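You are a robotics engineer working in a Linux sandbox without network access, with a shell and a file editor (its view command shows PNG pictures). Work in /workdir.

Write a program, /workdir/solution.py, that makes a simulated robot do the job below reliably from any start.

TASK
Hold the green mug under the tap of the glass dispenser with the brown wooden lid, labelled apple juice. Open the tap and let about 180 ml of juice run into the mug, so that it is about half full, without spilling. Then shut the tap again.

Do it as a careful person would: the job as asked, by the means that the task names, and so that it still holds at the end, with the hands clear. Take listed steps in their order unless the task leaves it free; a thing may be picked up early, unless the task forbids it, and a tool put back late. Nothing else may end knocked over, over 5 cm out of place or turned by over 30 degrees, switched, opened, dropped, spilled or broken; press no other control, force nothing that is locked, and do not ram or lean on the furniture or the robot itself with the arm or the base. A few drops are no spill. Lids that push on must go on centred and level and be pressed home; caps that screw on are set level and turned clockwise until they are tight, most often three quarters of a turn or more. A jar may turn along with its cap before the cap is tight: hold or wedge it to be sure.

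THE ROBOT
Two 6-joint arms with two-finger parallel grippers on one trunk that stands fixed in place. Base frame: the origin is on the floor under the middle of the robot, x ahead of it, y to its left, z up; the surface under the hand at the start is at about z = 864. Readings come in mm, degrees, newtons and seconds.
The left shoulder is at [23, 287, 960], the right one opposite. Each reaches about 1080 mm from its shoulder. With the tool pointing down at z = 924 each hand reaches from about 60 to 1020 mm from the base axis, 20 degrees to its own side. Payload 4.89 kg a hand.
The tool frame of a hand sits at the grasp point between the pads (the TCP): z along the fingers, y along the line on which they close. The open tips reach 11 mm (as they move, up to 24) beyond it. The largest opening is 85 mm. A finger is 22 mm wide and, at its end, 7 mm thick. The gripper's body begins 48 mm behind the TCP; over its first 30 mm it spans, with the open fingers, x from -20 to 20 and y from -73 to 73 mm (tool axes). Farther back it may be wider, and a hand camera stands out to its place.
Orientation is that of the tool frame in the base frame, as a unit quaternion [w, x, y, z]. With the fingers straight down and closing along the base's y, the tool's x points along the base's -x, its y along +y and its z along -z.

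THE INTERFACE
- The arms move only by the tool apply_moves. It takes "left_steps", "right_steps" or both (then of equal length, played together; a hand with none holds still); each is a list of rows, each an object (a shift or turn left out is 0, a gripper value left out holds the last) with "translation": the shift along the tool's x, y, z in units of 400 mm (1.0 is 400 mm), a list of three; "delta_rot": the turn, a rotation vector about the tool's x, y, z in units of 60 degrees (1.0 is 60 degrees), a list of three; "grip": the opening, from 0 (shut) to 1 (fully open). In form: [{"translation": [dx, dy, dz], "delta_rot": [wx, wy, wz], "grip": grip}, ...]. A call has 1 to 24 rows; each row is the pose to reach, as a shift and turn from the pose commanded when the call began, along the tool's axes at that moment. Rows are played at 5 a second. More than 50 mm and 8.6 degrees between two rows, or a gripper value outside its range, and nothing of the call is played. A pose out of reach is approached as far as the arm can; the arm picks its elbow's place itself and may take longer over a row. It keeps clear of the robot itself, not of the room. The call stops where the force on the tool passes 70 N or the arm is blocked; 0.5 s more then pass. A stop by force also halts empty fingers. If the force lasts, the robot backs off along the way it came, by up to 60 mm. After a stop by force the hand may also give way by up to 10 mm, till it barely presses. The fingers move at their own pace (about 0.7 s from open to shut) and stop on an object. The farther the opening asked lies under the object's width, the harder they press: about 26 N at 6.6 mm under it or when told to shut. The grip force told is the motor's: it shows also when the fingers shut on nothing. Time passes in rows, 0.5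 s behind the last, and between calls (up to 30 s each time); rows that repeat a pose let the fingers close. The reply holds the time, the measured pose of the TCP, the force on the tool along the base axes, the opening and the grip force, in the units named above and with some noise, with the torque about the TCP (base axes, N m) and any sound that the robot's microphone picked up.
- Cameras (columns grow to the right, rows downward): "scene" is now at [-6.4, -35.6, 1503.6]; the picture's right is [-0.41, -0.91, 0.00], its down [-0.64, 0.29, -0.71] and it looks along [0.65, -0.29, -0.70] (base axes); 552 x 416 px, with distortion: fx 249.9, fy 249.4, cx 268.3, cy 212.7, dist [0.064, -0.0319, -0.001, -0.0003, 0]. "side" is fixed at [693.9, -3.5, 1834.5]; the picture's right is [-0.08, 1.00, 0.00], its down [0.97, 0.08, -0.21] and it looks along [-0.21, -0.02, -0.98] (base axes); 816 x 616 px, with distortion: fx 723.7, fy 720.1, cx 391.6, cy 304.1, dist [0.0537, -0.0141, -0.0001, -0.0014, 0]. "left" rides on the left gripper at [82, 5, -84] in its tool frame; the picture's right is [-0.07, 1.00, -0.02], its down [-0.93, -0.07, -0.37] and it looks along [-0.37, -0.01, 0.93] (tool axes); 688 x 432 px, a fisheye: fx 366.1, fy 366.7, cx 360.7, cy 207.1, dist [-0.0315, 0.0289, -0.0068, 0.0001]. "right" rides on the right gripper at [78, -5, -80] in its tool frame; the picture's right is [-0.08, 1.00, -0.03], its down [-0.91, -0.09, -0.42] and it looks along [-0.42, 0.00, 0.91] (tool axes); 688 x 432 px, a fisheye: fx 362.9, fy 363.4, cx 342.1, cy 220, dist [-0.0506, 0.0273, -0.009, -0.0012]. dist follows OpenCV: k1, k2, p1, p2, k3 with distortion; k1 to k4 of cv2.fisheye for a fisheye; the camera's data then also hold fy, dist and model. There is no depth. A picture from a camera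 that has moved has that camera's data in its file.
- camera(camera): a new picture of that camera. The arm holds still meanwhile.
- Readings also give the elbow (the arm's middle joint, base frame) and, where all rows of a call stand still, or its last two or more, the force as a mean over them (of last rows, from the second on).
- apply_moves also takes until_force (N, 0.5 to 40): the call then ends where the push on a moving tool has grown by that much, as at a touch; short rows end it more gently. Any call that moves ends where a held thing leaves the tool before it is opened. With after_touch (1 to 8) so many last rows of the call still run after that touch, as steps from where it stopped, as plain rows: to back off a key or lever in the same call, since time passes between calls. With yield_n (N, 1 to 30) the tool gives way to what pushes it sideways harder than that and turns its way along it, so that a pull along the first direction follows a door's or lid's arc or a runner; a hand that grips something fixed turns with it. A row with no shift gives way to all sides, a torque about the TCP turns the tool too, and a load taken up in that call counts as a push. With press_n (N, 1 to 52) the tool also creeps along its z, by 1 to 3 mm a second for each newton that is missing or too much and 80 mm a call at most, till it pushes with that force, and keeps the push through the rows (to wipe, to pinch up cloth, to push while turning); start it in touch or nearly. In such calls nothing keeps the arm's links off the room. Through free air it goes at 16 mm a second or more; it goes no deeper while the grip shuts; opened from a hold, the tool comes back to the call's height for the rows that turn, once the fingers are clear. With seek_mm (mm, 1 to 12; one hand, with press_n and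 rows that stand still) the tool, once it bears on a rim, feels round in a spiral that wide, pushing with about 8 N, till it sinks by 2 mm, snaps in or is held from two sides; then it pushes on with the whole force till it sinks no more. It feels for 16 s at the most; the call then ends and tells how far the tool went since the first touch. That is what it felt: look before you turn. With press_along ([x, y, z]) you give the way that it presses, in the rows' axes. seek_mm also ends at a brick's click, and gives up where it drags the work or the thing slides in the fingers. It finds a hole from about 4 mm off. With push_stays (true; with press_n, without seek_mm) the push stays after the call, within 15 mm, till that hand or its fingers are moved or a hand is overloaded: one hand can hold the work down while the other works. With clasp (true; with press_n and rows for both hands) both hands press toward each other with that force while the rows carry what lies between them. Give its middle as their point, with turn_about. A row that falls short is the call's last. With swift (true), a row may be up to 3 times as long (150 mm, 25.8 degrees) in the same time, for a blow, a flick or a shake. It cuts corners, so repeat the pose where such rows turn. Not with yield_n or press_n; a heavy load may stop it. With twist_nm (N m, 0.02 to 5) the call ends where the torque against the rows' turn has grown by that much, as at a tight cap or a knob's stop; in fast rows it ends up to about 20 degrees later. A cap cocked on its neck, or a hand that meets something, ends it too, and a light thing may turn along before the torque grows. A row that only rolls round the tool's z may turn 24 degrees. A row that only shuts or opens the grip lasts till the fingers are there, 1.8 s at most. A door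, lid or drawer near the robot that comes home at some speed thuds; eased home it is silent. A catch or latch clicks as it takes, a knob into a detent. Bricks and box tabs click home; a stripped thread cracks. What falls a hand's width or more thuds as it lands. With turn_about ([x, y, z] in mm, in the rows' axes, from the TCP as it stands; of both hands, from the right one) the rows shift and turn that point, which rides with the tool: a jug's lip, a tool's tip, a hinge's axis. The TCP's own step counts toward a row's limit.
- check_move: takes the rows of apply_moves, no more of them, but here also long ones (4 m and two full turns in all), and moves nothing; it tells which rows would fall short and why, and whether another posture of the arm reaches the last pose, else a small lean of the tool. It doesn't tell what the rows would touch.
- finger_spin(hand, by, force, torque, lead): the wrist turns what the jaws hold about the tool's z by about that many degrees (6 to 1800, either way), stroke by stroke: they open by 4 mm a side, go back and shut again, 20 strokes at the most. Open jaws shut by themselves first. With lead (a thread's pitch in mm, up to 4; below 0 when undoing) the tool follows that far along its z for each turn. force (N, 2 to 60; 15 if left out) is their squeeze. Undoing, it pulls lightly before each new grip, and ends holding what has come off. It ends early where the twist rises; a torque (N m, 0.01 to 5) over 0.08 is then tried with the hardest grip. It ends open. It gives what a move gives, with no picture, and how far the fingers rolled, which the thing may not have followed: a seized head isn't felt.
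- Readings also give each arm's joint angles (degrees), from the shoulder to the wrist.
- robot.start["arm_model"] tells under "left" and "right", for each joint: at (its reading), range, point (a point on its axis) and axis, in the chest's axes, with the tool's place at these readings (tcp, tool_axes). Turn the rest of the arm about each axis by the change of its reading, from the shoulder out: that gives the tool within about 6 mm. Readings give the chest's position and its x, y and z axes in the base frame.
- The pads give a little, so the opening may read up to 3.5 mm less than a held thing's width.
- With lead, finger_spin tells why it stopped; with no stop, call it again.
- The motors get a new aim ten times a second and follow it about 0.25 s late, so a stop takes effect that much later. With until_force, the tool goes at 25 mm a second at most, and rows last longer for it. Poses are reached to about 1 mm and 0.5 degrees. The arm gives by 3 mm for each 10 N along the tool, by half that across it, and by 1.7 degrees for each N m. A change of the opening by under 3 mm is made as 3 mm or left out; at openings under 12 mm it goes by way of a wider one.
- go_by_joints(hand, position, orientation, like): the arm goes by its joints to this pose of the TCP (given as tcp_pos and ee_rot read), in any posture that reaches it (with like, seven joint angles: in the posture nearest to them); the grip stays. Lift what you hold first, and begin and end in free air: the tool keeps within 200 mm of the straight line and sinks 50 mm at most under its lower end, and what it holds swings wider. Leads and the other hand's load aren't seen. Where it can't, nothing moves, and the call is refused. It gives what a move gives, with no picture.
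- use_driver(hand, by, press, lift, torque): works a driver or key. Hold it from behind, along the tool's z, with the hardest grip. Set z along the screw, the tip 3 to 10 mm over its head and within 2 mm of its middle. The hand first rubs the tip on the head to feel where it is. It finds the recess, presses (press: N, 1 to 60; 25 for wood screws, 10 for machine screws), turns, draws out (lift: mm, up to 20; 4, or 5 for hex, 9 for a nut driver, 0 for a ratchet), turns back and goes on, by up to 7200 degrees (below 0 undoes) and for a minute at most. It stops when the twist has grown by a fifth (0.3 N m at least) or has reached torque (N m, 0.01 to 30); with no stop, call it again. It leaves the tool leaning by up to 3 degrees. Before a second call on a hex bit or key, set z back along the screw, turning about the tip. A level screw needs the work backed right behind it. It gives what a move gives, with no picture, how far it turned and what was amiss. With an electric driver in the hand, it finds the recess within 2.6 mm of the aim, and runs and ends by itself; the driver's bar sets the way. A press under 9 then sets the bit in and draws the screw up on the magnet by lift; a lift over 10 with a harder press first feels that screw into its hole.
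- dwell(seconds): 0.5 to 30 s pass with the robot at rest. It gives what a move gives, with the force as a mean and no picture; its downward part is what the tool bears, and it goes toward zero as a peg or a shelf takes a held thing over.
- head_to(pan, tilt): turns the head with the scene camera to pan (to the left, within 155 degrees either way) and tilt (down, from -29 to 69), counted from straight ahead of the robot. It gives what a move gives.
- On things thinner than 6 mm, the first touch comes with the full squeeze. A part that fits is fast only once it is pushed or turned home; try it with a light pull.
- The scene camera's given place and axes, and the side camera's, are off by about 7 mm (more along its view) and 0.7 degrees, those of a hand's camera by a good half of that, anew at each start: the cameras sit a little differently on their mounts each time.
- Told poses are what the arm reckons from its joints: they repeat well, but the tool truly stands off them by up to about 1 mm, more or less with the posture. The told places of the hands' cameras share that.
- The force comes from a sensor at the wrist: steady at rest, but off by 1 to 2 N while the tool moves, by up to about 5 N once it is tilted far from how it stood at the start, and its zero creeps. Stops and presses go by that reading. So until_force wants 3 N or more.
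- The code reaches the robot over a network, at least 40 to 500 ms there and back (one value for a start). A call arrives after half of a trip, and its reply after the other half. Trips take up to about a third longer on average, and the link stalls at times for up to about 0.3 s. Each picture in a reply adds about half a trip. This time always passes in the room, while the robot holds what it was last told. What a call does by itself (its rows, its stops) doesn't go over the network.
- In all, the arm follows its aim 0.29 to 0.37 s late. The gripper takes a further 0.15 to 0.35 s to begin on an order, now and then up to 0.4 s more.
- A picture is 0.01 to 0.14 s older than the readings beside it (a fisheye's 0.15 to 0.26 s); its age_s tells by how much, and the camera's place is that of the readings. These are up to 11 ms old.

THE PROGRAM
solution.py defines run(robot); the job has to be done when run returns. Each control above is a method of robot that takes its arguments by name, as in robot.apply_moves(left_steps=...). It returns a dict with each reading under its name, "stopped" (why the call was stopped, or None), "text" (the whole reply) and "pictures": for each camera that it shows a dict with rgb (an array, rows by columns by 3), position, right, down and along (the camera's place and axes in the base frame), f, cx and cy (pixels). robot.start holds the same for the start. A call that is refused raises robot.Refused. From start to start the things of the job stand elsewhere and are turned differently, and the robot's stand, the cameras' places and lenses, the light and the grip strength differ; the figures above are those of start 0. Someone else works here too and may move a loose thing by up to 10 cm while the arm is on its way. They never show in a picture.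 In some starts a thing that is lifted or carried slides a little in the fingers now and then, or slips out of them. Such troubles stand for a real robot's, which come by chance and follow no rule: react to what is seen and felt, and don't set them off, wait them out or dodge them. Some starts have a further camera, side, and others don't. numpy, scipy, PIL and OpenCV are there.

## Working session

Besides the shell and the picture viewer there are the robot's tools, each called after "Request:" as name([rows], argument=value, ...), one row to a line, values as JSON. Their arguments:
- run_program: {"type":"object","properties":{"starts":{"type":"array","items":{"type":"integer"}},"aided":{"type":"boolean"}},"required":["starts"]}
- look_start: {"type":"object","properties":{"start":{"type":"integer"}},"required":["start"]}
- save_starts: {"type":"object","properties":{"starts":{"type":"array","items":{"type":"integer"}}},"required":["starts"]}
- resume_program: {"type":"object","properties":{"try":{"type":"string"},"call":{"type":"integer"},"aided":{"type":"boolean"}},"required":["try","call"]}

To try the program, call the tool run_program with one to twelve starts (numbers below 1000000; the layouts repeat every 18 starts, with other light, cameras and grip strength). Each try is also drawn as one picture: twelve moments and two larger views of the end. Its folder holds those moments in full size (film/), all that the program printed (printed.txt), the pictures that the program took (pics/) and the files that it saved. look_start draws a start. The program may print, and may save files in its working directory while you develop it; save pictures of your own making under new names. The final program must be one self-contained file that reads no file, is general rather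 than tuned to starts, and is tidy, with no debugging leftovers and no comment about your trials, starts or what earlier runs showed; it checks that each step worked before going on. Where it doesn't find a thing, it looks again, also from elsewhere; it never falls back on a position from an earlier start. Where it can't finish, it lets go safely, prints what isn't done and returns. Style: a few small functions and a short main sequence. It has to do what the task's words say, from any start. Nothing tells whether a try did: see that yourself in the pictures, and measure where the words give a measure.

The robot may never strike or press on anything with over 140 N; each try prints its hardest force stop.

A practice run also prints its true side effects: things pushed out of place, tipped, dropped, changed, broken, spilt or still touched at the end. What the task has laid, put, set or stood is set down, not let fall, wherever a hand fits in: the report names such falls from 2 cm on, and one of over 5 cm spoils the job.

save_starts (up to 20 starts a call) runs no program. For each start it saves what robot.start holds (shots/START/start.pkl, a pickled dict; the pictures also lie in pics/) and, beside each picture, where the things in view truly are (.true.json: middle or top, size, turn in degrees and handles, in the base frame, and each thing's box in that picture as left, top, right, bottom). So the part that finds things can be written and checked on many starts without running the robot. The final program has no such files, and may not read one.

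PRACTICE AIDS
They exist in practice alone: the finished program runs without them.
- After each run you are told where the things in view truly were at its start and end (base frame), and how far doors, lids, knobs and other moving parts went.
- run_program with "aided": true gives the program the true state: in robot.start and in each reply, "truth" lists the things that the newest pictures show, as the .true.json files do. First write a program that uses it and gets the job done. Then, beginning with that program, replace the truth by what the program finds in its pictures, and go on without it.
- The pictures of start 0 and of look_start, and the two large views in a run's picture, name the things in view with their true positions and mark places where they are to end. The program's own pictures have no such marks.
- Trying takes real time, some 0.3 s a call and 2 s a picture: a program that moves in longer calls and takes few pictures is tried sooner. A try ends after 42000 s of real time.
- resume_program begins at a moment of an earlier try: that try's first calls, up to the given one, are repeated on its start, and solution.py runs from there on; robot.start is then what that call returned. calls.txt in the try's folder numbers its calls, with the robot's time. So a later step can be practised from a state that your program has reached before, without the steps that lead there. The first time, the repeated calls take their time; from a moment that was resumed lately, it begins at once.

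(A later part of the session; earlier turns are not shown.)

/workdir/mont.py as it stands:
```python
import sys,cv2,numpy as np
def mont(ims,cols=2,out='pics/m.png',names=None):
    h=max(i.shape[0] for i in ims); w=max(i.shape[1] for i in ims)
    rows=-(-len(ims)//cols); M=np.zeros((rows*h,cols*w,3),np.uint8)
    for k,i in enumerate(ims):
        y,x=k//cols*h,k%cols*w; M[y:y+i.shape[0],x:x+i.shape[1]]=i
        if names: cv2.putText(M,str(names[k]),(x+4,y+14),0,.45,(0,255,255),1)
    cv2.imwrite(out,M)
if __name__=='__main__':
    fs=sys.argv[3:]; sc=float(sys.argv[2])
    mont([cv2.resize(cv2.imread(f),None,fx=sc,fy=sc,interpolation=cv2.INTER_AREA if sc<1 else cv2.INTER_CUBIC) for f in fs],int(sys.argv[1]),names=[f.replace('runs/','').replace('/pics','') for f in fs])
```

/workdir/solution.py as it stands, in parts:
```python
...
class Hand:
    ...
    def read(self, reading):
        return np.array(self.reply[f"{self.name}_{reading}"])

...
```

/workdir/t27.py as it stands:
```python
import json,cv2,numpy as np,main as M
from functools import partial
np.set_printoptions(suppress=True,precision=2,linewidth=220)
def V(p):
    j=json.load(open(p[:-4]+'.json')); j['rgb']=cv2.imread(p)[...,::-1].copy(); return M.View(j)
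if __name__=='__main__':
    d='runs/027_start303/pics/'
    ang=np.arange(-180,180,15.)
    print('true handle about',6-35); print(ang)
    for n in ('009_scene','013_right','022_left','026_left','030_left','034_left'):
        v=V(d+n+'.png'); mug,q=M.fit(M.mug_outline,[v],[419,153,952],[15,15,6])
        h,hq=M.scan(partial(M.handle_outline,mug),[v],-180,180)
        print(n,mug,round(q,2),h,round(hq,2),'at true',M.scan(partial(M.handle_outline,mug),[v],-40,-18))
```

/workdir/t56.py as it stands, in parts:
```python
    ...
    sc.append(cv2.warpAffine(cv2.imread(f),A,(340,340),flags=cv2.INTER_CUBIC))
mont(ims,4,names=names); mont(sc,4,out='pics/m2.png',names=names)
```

View /workdir/pics/m.png

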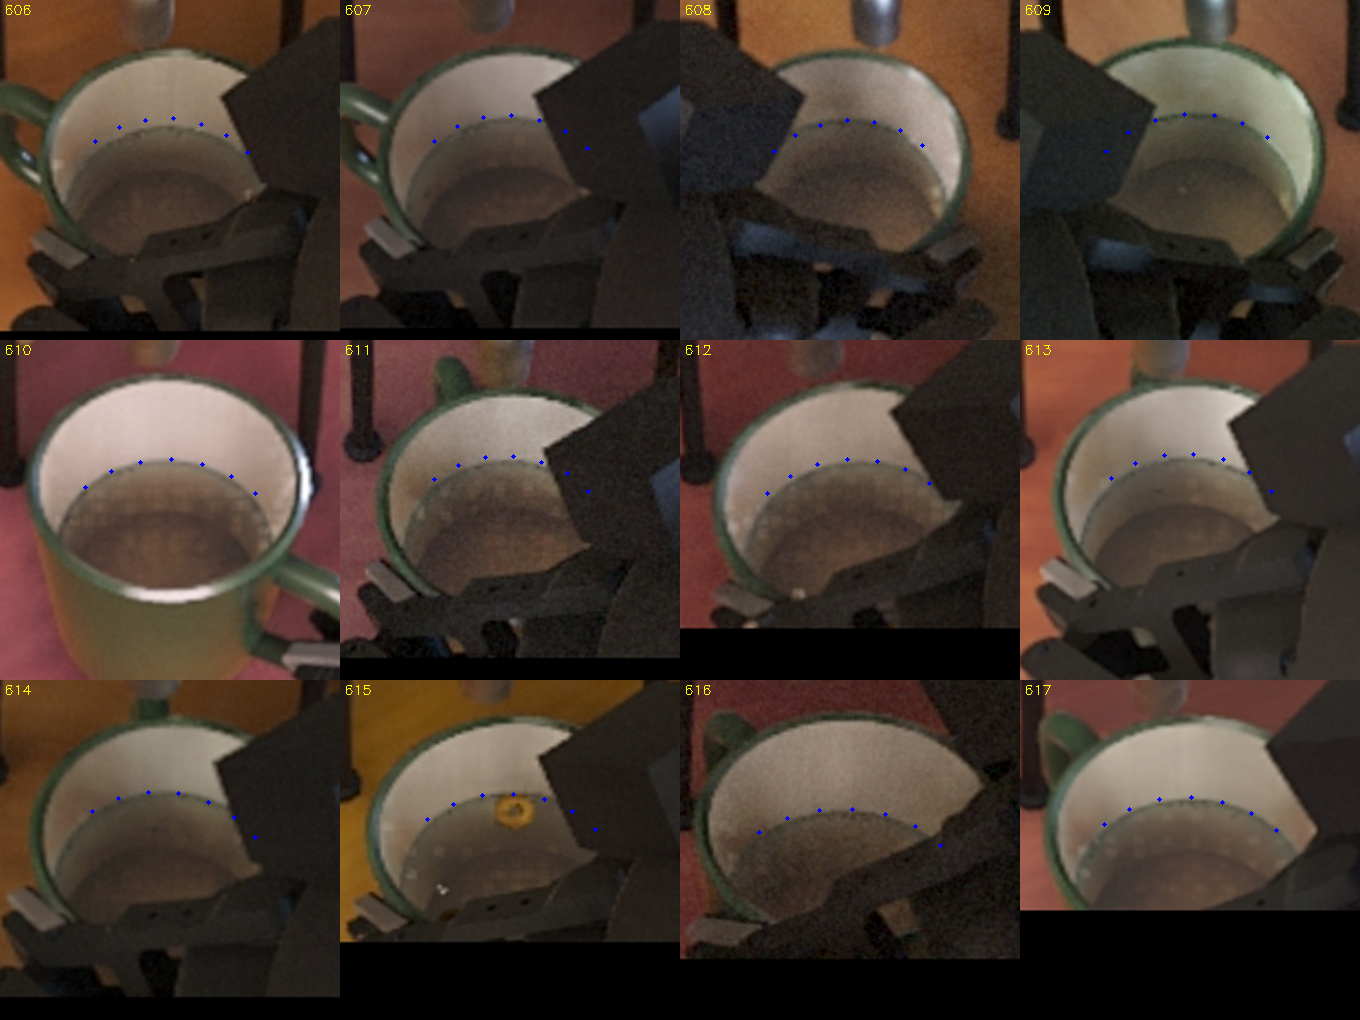

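View /workdir/pics/m2.png

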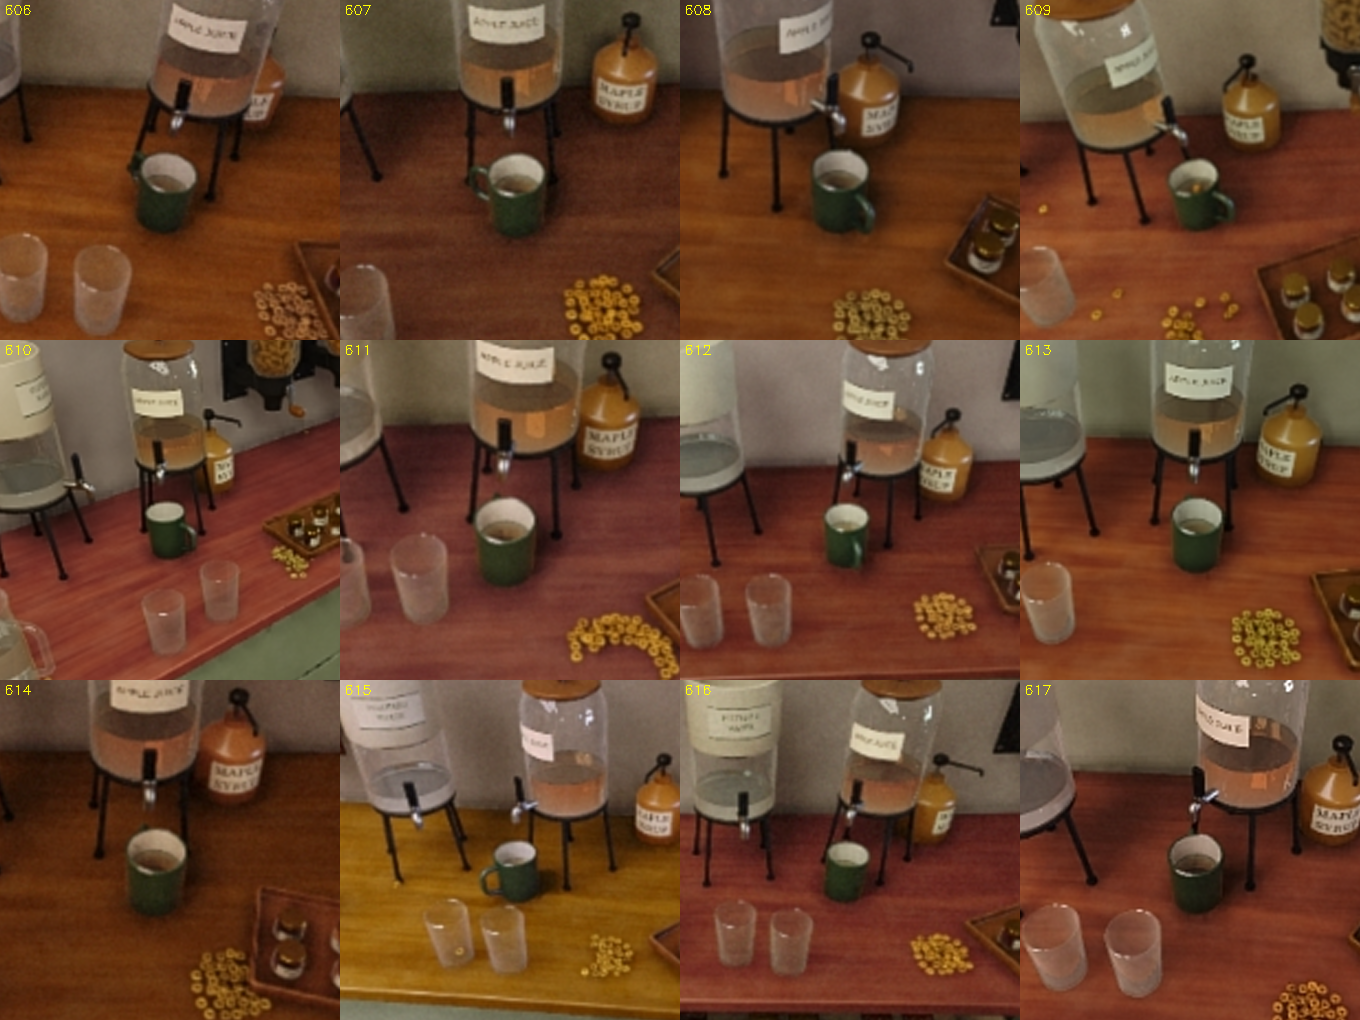

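Request:
run_program(starts=[618,619,620,621,622,623])

```text
start 618: the program ran to its end; ended at 167 s after 84 calls; force stops 0; side effects: none; picture: runs/041_start618/film.png
truly, at the start (base frame, mm): mug middle [798.0, 185.0, 912.0], turned 97.0 degrees; mini plum jam middle [643.0, -265.0, 891.0], turned -132.0 degrees; mini honey middle [689.0, -211.0, 891.0], turned -107.0 degrees; juice glass middle [684.0, 231.0, 916.0], turned 177.0 degrees; mini apricot jam middle [736.0, -161.0, 891.0], turned -132.0 degrees; mini plum jam middle [681.0, -300.0, 891.0], turned -119.0 degrees; mini honey middle [727.0, -247.0, 891.0], turned -145.0 degrees
truly, at the end (base frame, mm): mug middle [890.0, 17.0, 912.0], turned 31.0 degrees
truly, parts that move: juice dispenser tap turns from 0 (shut) to 60 (open) degrees: 0 at the start, 0 to 24.6 on the way, 0 at the end; granola dispenser crank turns from 0 (shut) to 360 (open) degrees: 0 at the start, 0 to 0 on the way, 0 at the end; maple syrup pump slides from 0 (shut) to 13 (open) mm: -0 at the start, -0 to -0 on the way, -0 at the end; water filter tap turns from 0 (shut) to 60 (open) degrees: 0 at the start, 0 to 0 on the way, 0 at the end; buffet top drawer slides from 0 (shut) to 380 (open) mm: 74.2 at the start, 74.2 to 74.2 on the way, 74.2 at the end
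Done: about 184 ml are in the mug, the tap is shut.

start 619: the program ran to its end; ended at 120 s after 69 calls; force stops 0; side effects: none; picture: runs/041_start619/film.png
truly, at the start (base frame, mm): mug middle [392.0, -83.0, 905.0], turned -112.0 degrees; juice dispenser lid middle [671.0, 19.0, 1231.0], turned -133.0 degrees; filter upper tank middle [590.0, 297.0, 1189.0], turned -119.0 degrees; juice dispenser tap middle [595.0, 91.0, 1066.0], turned to 0.0 degrees (shut 0.0, open 60.0); juice dispenser middle [652.0, 37.0, 1038.0], turned -133.0 degrees; water filter tap middle [494.0, 350.0, 1066.0], turned to 0.0 degrees (shut 0.0, open 60.0); granola dispenser crank middle [698.0, -313.0, 1052.0], turned to 0.0 degrees (shut 0.0, open 360.0); mini cherry jam middle [432.0, -246.0, 885.0], turned -15.0 degrees; water filter middle [566.0, 310.0, 998.0], turned -119.0 degrees; mini apricot jam middle [492.0, -285.0, 885.0], turned -50.0 degrees; mini cherry jam middle [404.0, -288.0, 885.0], turned -16.0 degrees; granola dispenser lid middle [773.0, -305.0, 1360.0], turned -83.0 degrees; juice glass middle [352.0, 172.0, 909.0], turned 127.0 degrees; mini apricot jam middle [464.0, -327.0, 885.0], turned -32.0 degrees; juice glass middle [371.0, 69.0, 909.0], turned -177.0 degrees; maple syrup pump middle [802.0, -123.0, 1035.0], slid to -0.0 (shut 0.0, open 13.0)
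truly, at the end (base frame, mm): mug middle [564.0, 81.0, 905.0], turned -97.0 degrees; filter upper tank middle [590.0, 297.0, 1189.0], turned -119.0 degrees; water filter tap middle [494.0, 350.0, 1066.0], turned to 0.0 degrees (shut 0.0, open 60.0); water filter middle [566.0, 310.0, 998.0], turned -119.0 degrees; granola dispenser lid middle [773.0, -305.0, 1360.0], turned -83.0 degrees; juice dispenser tap middle [595.0, 90.0, 1066.0], turned to 0.1 degrees (shut 0.0, open 60.0); granola dispenser crank middle [698.0, -313.0, 1052.0], turned to 0.0 degrees (shut 0.0, open 360.0); water jug middle [355.0, 468.0, 944.0], turned -133.0 degrees; juice dispenser lid middle [675.0, 19.0, 1231.0], turned -132.0 degrees; mini cherry jam middle [404.0, -288.0, 885.0], turned -16.0 degrees; mini apricot jam middle [464.0, -327.0, 885.0], turned -32.0 degrees; mini cherry jam middle [432.0, -246.0, 885.0], turned -15.0 degrees; juice glass middle [352.0, 172.0, 909.0], turned 127.0 degrees
truly, parts that move: juice dispenser tap turns from 0 (shut) to 60 (open) degrees: 0 at the start, 0 to 27.1 on the way, 0.1 at the end; water filter tap turns from 0 (shut) to 60 (open) degrees: 0 at the start, 0 to 0 on the way, 0 at the end; granola dispenser crank turns from 0 (shut) to 360 (open) degrees: 0 at the start, 0 to 0 on the way, 0 at the end; maple syrup pump slides from 0 (shut) to 13 (open) mm: -0 at the start, -0 to -0 on the way, -0 at the end; buffet top drawer slides from 0 (shut) to 380 (open) mm: 0 at the start, 0 to 0 on the way, 0 at the end
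Done: about 183 ml are in the mug, the tap is shut.

start 620: the program ran to its end; ended at 175 s after 96 calls; force stops 0; side effects: none; picture: runs/041_start620/film.png
truly, at the start (base frame, mm): mug middle [375.0, -75.0, 913.0], turned 147.0 degrees; water filter tap middle [520.0, 292.0, 1074.0], turned to 0.0 degrees (shut 0.0, open 60.0); filter upper tank middle [627.0, 264.0, 1197.0], turned -104.0 degrees; granola dispenser lid middle [714.0, -354.0, 1368.0], turned -90.0 degrees; juice dispenser tap middle [569.0, 15.0, 1074.0], turned to 0.0 degrees (shut 0.0, open 60.0); granola dispenser crank middle [638.0, -354.0, 1060.0], turned to 0.0 degrees (shut 0.0, open 360.0); juice dispenser lid middle [671.0, -10.0, 1239.0], turned -104.0 degrees; water filter middle [600.0, 271.0, 1006.0], turned -104.0 degrees; mini cherry jam middle [406.0, -267.0, 892.0], turned -71.0 degrees; juice glass middle [360.0, 154.0, 917.0], turned 131.0 degrees; mini cherry jam middle [355.0, -267.0, 892.0], turned -72.0 degrees; mini apricot jam middle [406.0, -339.0, 892.0], turned -106.0 degrees; mini apricot jam middle [356.0, -339.0, 892.0], turned -88.0 degrees; juice glass middle [362.0, 47.0, 917.0], turned -145.0 degrees; juice dispenser middle [645.0, -3.0, 1046.0], turned -104.0 degrees; mini honey middle [408.0, -408.0, 892.0], turned -102.0 degrees
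truly, at the end (base frame, mm): mug middle [536.0, 46.0, 913.0], turned 135.0 degrees; water filter tap middle [520.0, 292.0, 1074.0], turned to 0.0 degrees (shut 0.0, open 60.0); filter upper tank middle [627.0, 264.0, 1197.0], turned -104.0 degrees; granola dispenser lid middle [714.0, -354.0, 1368.0], turned -90.0 degrees; granola dispenser crank middle [638.0, -354.0, 1060.0], turned to 0.0 degrees (shut 0.0, open 360.0); water filter middle [600.0, 271.0, 1006.0], turned -104.0 degrees; water jug middle [344.0, 471.0, 952.0], turned -146.0 degrees; mini apricot jam middle [356.0, -339.0, 892.0], turned -88.0 degrees; mini apricot jam middle [406.0, -339.0, 892.0], turned -106.0 degrees; mini cherry jam middle [406.0, -267.0, 892.0], turned -71.0 degrees; mini cherry jam middle [355.0, -267.0, 892.0], turned -72.0 degrees; juice dispenser lid middle [670.0, -9.0, 1239.0], turned -104.0 degrees; juice dispenser tap middle [569.0, 15.0, 1074.0], turned to 0.0 degrees (shut 0.0, open 60.0); corn flakes dispenser lid middle [712.0, -604.0, 1368.0], turned -90.0 degrees; mini honey middle [356.0, -408.0, 892.0], turned -64.0 degrees; mini honey middle [408.0, -408.0, 892.0], turned -102.0 degrees
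truly, parts that move: water filter tap turns from 0 (shut) to 60 (open) degrees: 0 at the start, 0 to 0 on the way, 0 at the end; juice dispenser tap turns from 0 (shut) to 60 (open) degrees: 0 at the start, 0 to 24.7 on the way, 0 at the end; granola dispenser crank turns from 0 (shut) to 360 (open) degrees: 0 at the start, 0 to 0 on the way, 0 at the end; maple syrup pump slides from 0 (shut) to 13 (open) mm: -0 at the start, -0 to -0 on the way, -0 at the end; buffet top drawer slides from 0 (shut) to 380 (open) mm: 46.6 at the start, 46.6 to 46.6 on the way, 46.6 at the end
Done: about 175 ml are in the mug, the tap is shut.

start 621: the program ran to its end; ended at 126 s after 68 calls; force stops 0; side effects: none; picture: runs/041_start621/film.png
truly, at the start (base frame, mm): mug middle [450.0, -17.0, 910.0], turned 19.0 degrees; water filter tap middle [620.0, 344.0, 1071.0], turned to 0.0 degrees (shut 0.0, open 60.0); filter upper tank middle [721.0, 300.0, 1195.0], turned -114.0 degrees; juice dispenser lid middle [758.0, -59.0, 1236.0], turned -131.0 degrees; juice dispenser tap middle [679.0, 9.0, 1071.0], turned to 0.0 degrees (shut 0.0, open 60.0); juice glass middle [470.0, 157.0, 914.0], turned 132.0 degrees; juice glass middle [476.0, 277.0, 914.0], turned -148.0 degrees; mini cherry jam middle [509.0, -243.0, 889.0], turned -75.0 degrees; juice dispenser middle [738.0, -42.0, 1043.0], turned -131.0 degrees; water filter middle [696.0, 311.0, 1003.0], turned -114.0 degrees; mini cherry jam middle [560.0, -245.0, 889.0], turned -74.0 degrees; mini apricot jam middle [506.0, -315.0, 889.0], turned -91.0 degrees; water jug middle [486.0, 426.0, 949.0], turned -139.0 degrees; mini apricot jam middle [557.0, -317.0, 889.0], turned -109.0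 degrees; granola dispenser crank middle [747.0, -386.0, 1058.0], turned to 0.0 degrees (shut 0.0, open 360.0); mini honey middle [503.0, -383.0, 889.0], turned -67.0 degrees
truly, at the end (base frame, mm): mug middle [663.0, 23.0, 910.0], turned 24.0 degrees; water filter tap middle [620.0, 344.0, 1071.0], turned to 0.0 degrees (shut 0.0, open 60.0); filter upper tank middle [721.0, 300.0, 1195.0], turned -114.0 degrees; water jug middle [486.0, 426.0, 949.0], turned -139.0 degrees; juice glass middle [476.0, 277.0, 914.0], turned -148.0 degrees; water filter middle [696.0, 311.0, 1003.0], turned -114.0 degrees; granola dispenser lid middle [823.0, -385.0, 1366.0], turned -89.0 degrees; mini apricot jam middle [506.0, -315.0, 889.0], turned -91.0 degrees
truly, parts that move: water filter tap turns from 0 (shut) to 60 (open) degrees: 0 at the start, 0 to 0 on the way, 0 at the end; juice dispenser tap turns from 0 (shut) to 60 (open) degrees: 0 at the start, 0 to 25.9 on the way, 0 at the end; granola dispenser crank turns from 0 (shut) to 360 (open) degrees: 0 at the start, 0 to 0 on the way, 0 at the end; maple syrup pump slides from 0 (shut) to 13 (open) mm: -0 at the start, -0 to -0 on the way, -0 at the end; buffet top drawer slides from 0 (shut) to 380 (open) mm: 0 at the start, 0 to 0 on the way, 0 at the end
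Done: about 175 ml are in the mug, the tap is shut.

start 622: the program ran to its end; ended at 152 s after 66 calls; force stops 0; side effects: none; picture: runs/041_start622/film.png
truly, at the start (base frame, mm): mug middle [448.0, 150.0, 913.0], turned 63.0 degrees; mini apricot jam middle [474.0, -67.0, 894.0], turned -79.0 degrees; mini honey middle [486.0, -135.0, 894.0], turned -54.0 degrees; mini apricot jam middle [523.0, -58.0, 894.0], turned -96.0 degrees; mini honey middle [537.0, -126.0, 894.0], turned -92.0 degrees; mini cherry jam middle [461.0, 4.0, 894.0], turned -62.0 degrees; water filter tap middle [599.0, 509.0, 1075.0], turned to 0.0 degrees (shut 0.0, open 60.0); mini cherry jam middle [511.0, 13.0, 894.0], turned -62.0 degrees; granola dispenser crank middle [758.0, -126.0, 1061.0], turned to 0.0 degrees (shut 0.0, open 360.0); mini plum jam middle [501.0, -204.0, 894.0], turned -78.0 degrees; jam tray middle [517.0, -94.0, 877.0], turned -79.0 degrees; juice dispenser lid middle [733.0, 248.0, 1239.0], turned -23.0 degrees; mini plum jam middle [552.0, -195.0, 894.0], turned -66.0 degrees; juice dispenser tap middle [692.0, 151.0, 1075.0], turned to 0.0 degrees (shut 0.0, open 60.0); filter upper tank middle [668.0, 595.0, 1198.0], turned -39.0 degrees; juice glass middle [421.0, 371.0, 917.0], turned -168.0 degrees
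truly, at the end (base frame, mm): mug middle [681.0, 136.0, 913.0], turned 58.0 degrees; juice dispenser lid middle [733.0, 244.0, 1239.0], turned -22.0 degrees; water filter tap middle [599.0, 509.0, 1075.0], turned to 0.0 degrees (shut 0.0, open 60.0); juice glass middle [421.0, 371.0, 917.0], turned -168.0 degrees; filter upper tank middle [668.0, 595.0, 1198.0], turned -39.0 degrees; juice dispenser tap middle [691.0, 150.0, 1075.0], turned to 0.0 degrees (shut 0.0, open 60.0); juice dispenser middle [722.0, 222.0, 1047.0], turned -23.0 degrees; juice glass middle [401.0, 478.0, 917.0], turned 132.0 degrees
truly, parts that move: water filter tap turns from 0 (shut) to 60 (open) degrees: 0 at the start, 0 to 0 on the way, 0 at the end; granola dispenser crank turns from 0 (shut) to 360 (open) degrees: 0 at the start, 0 to 0 on the way, 0 at the end; juice dispenser tap turns from 0 (shut) to 60 (open) degrees: 0 at the start, 0 to 25.8 on the way, 0 at the end; maple syrup pump slides from 0 (shut) to 13 (open) mm: -0 at the start, -0 to -0 on the way, -0 at the end; buffet top drawer slides from 0 (shut) to 380 (open) mm: 0 at the start, 0 to 0 on the way, 0 at the end
Done: about 193 ml are in the mug, the tap is shut.

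start 623: the program ran to its end; ended at 193 s after 89 calls; force stops 0; side effects: none; picture: runs/041_start623/film.png
truly, at the start (base frame, mm): mug middle [867.0, 123.0, 904.0], turned 131.0 degrees; mini plum jam middle [526.0, -317.0, 884.0], turned -156.0 degrees; mini honey middle [591.0, -287.0, 884.0], turned -132.0 degrees; mini plum jam middle [546.0, -365.0, 884.0], turned -143.0 degrees; mini apricot jam middle [654.0, -262.0, 884.0], turned -156.0 degrees; mini honey middle [610.0, -336.0, 884.0], turned -170.0 degrees; jam tray middle [637.0, -309.0, 868.0], turned -157.0 degrees; mini apricot jam middle [673.0, -308.0, 884.0], turned -174.0 degrees; mini cherry jam middle [720.0, -233.0, 884.0], turned -139.0 degrees
truly, at the end (base frame, mm): mug middle [900.0, -116.0, 904.0], turned 142.0 degrees
truly, parts that move: juice dispenser tap turns from 0 (shut) to 60 (open) degrees: 0 at the start, 0 to 22.9 on the way, 0 at the end; granola dispenser crank turns from 0 (shut) to 360 (open) degrees: 0 at the start, 0 to 0 on the way, 0 at the end; maple syrup pump slides from 0 (shut) to 13 (open) mm: -0 at the start, -0 to -0 on the way, -0 at the end; water filter tap turns from 0 (shut) to 60 (open) degrees: 0 at the start, 0 to 0 on the way, 0 at the end; buffet top drawer slides from 0 (shut) to 380 (open) mm: 0 at the start, 0 to 0 on the way, 0 at the end
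Done: about 199 ml are in the mug, the tap is shut.
```

```bash
cd /workdir && cmp main.py solution.py && p(){ ls runs/040_start$1/pics/*.png | sed -n "$2"; }; python3 mont.py 3 0.68 $(p 609 '10p;11p;12p') $(p 615 '7p;10p;11p') $(p 617 '10p;11p;12p')
```

```text
(no output)
```

View /workdir/pics/m.png

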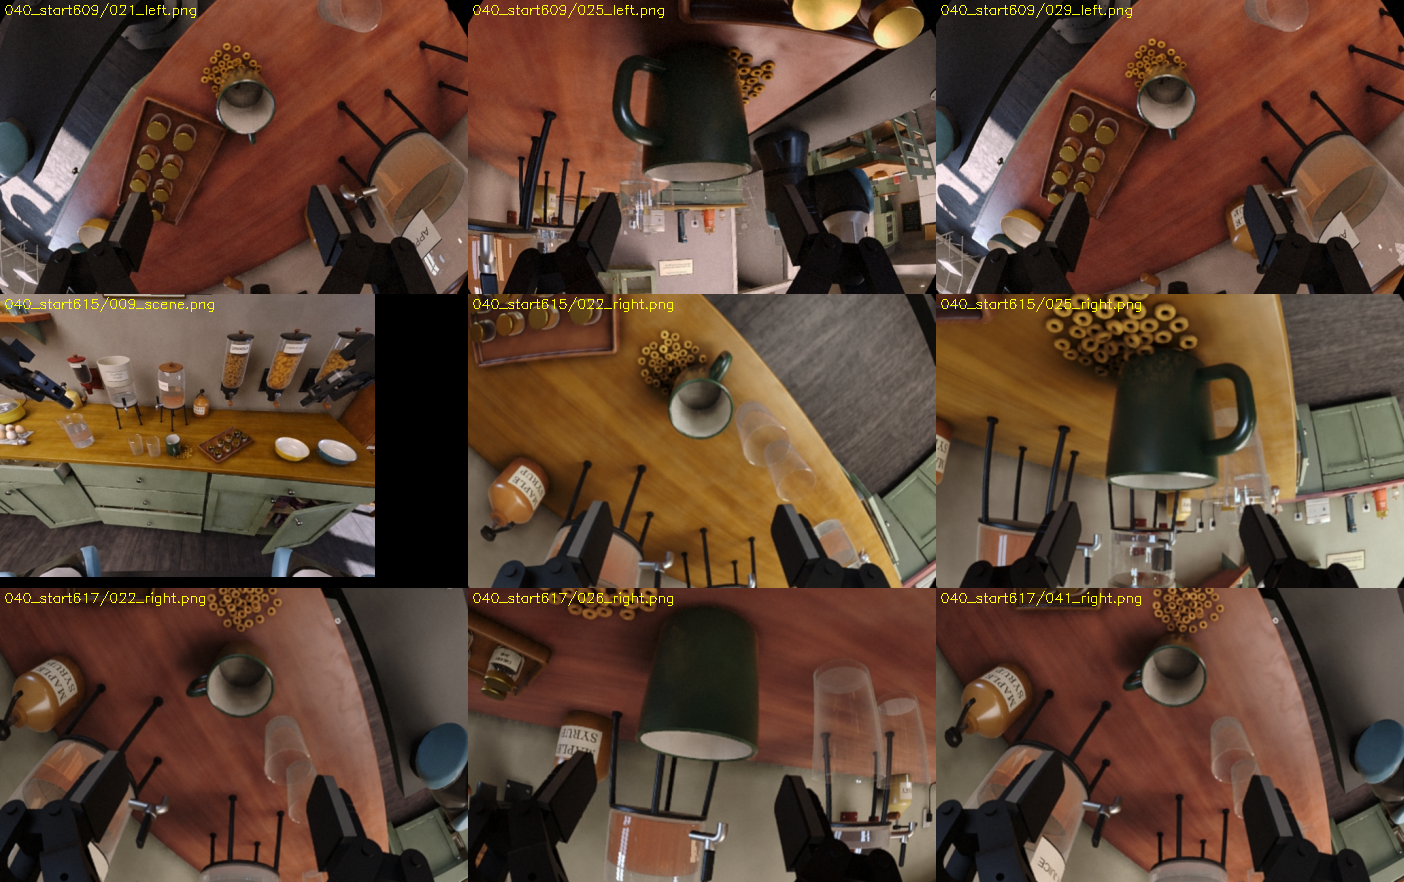

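```bash
cd /workdir && python3 - <<'E'
import re
t=open('t56.py').read()
t=re.sub(r'ends=\{.*\}','ends={618:(890,17,912,31),619:(564,81,905,-97),620:(536,46,913,135),621:(663,23,910,24),622:(681,136,913,58),623:(900,-116,904,142)}',t).replace('040_','041_')
t=t[:t.index('mont(ims,4')]+"mont(ims+sc,4,names=names*2)\n"
open('t57.py','w').write(t)
E
python3 t57.py; for s in 618 619 620 621 622 623; do echo $s $(awk '{printf "%s",substr($4,1,1)}' runs/041_start$s/calls.txt); done; cmp solution.py runs/041_start623/solution.py && cmp solution.py runs/040_start606/solution.py && echo same; grep -n "open(\|truth\|pickle" solution.py
```

```text
618 095_right.png [ 4.39  1.78 -6.02] 0.49 depth 41.9 0.54 ml 179
619 /075_left.png [12.7   0.47 -7.  ] 0.52 depth 41.6 0.62 ml 180
620 106_right.png [ 6.37 -8.13 -6.92] 0.5 depth 44.4 0.61 ml 168
621 /074_left.png [ 2.92 -1.21 -8.94] 0.46 depth 44.3 0.51 ml 169
622 072_right.png [ 8.56  9.45 -5.82] 0.43 depth 40.2 0.65 ml 186
623 101_right.png [ 5.26 -0.43  0.15] 0.55 depth 38.6 0.43 ml 193
618 adcadchcadcadcaadcadcaaaaaaaaaadcadcaaaaaaaadcdaaaadddddddddddddddddaaaaadcdaaaaaahc
619 adcadchcadcadcaadcadcaaaaaaaadcdaaaadddddddddddddddddaaaaadcdaaaaaahc
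620 adcadchcadcadcaadcadcadcahcadcaaaaaaaaaaadcadcaaaaaaaadcdaaaadddddddddddddddddddaaaaadcdaaaaaahc
621 adcadchcadcadcaadcadcaaaaaaaadcdaaaaddddddddddddddddaaaaadcdaaaaaahc
622 adcadchcadcadcaadcadcaaaaaaaadcdaaaaddddddddddddddaaaaadcdaaaaaahc
623 adcadchcadcadcaadcadcadcadcaaaaaaaadcdaaaadddddddddddddddaaaaadcddcdaaaaaaaaadcdaaaaaaahc
same
```

View /workdir/pics/m.png

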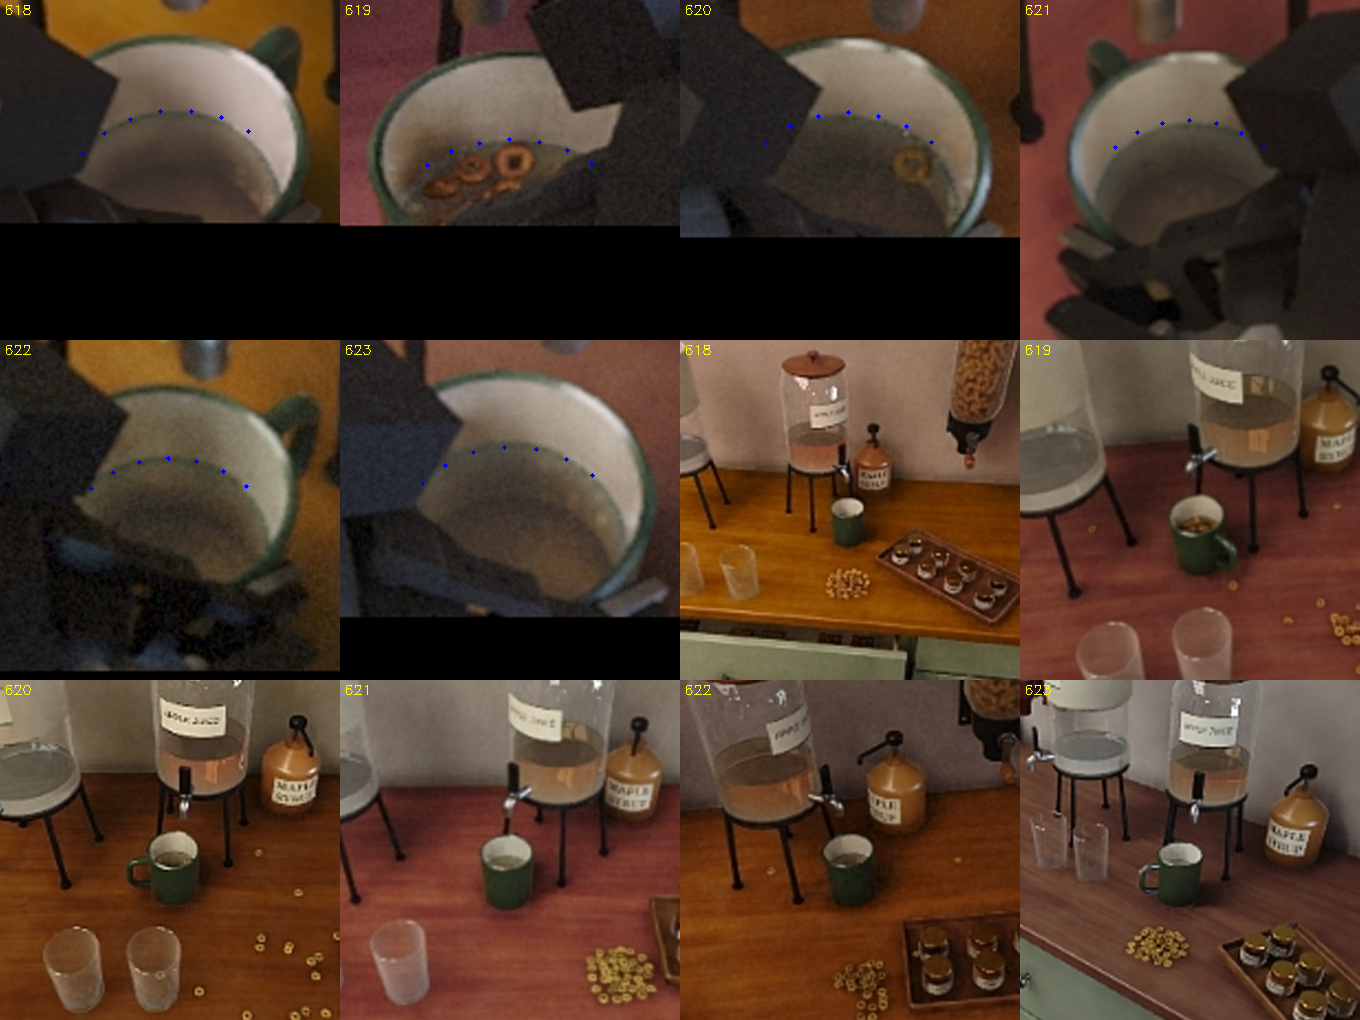

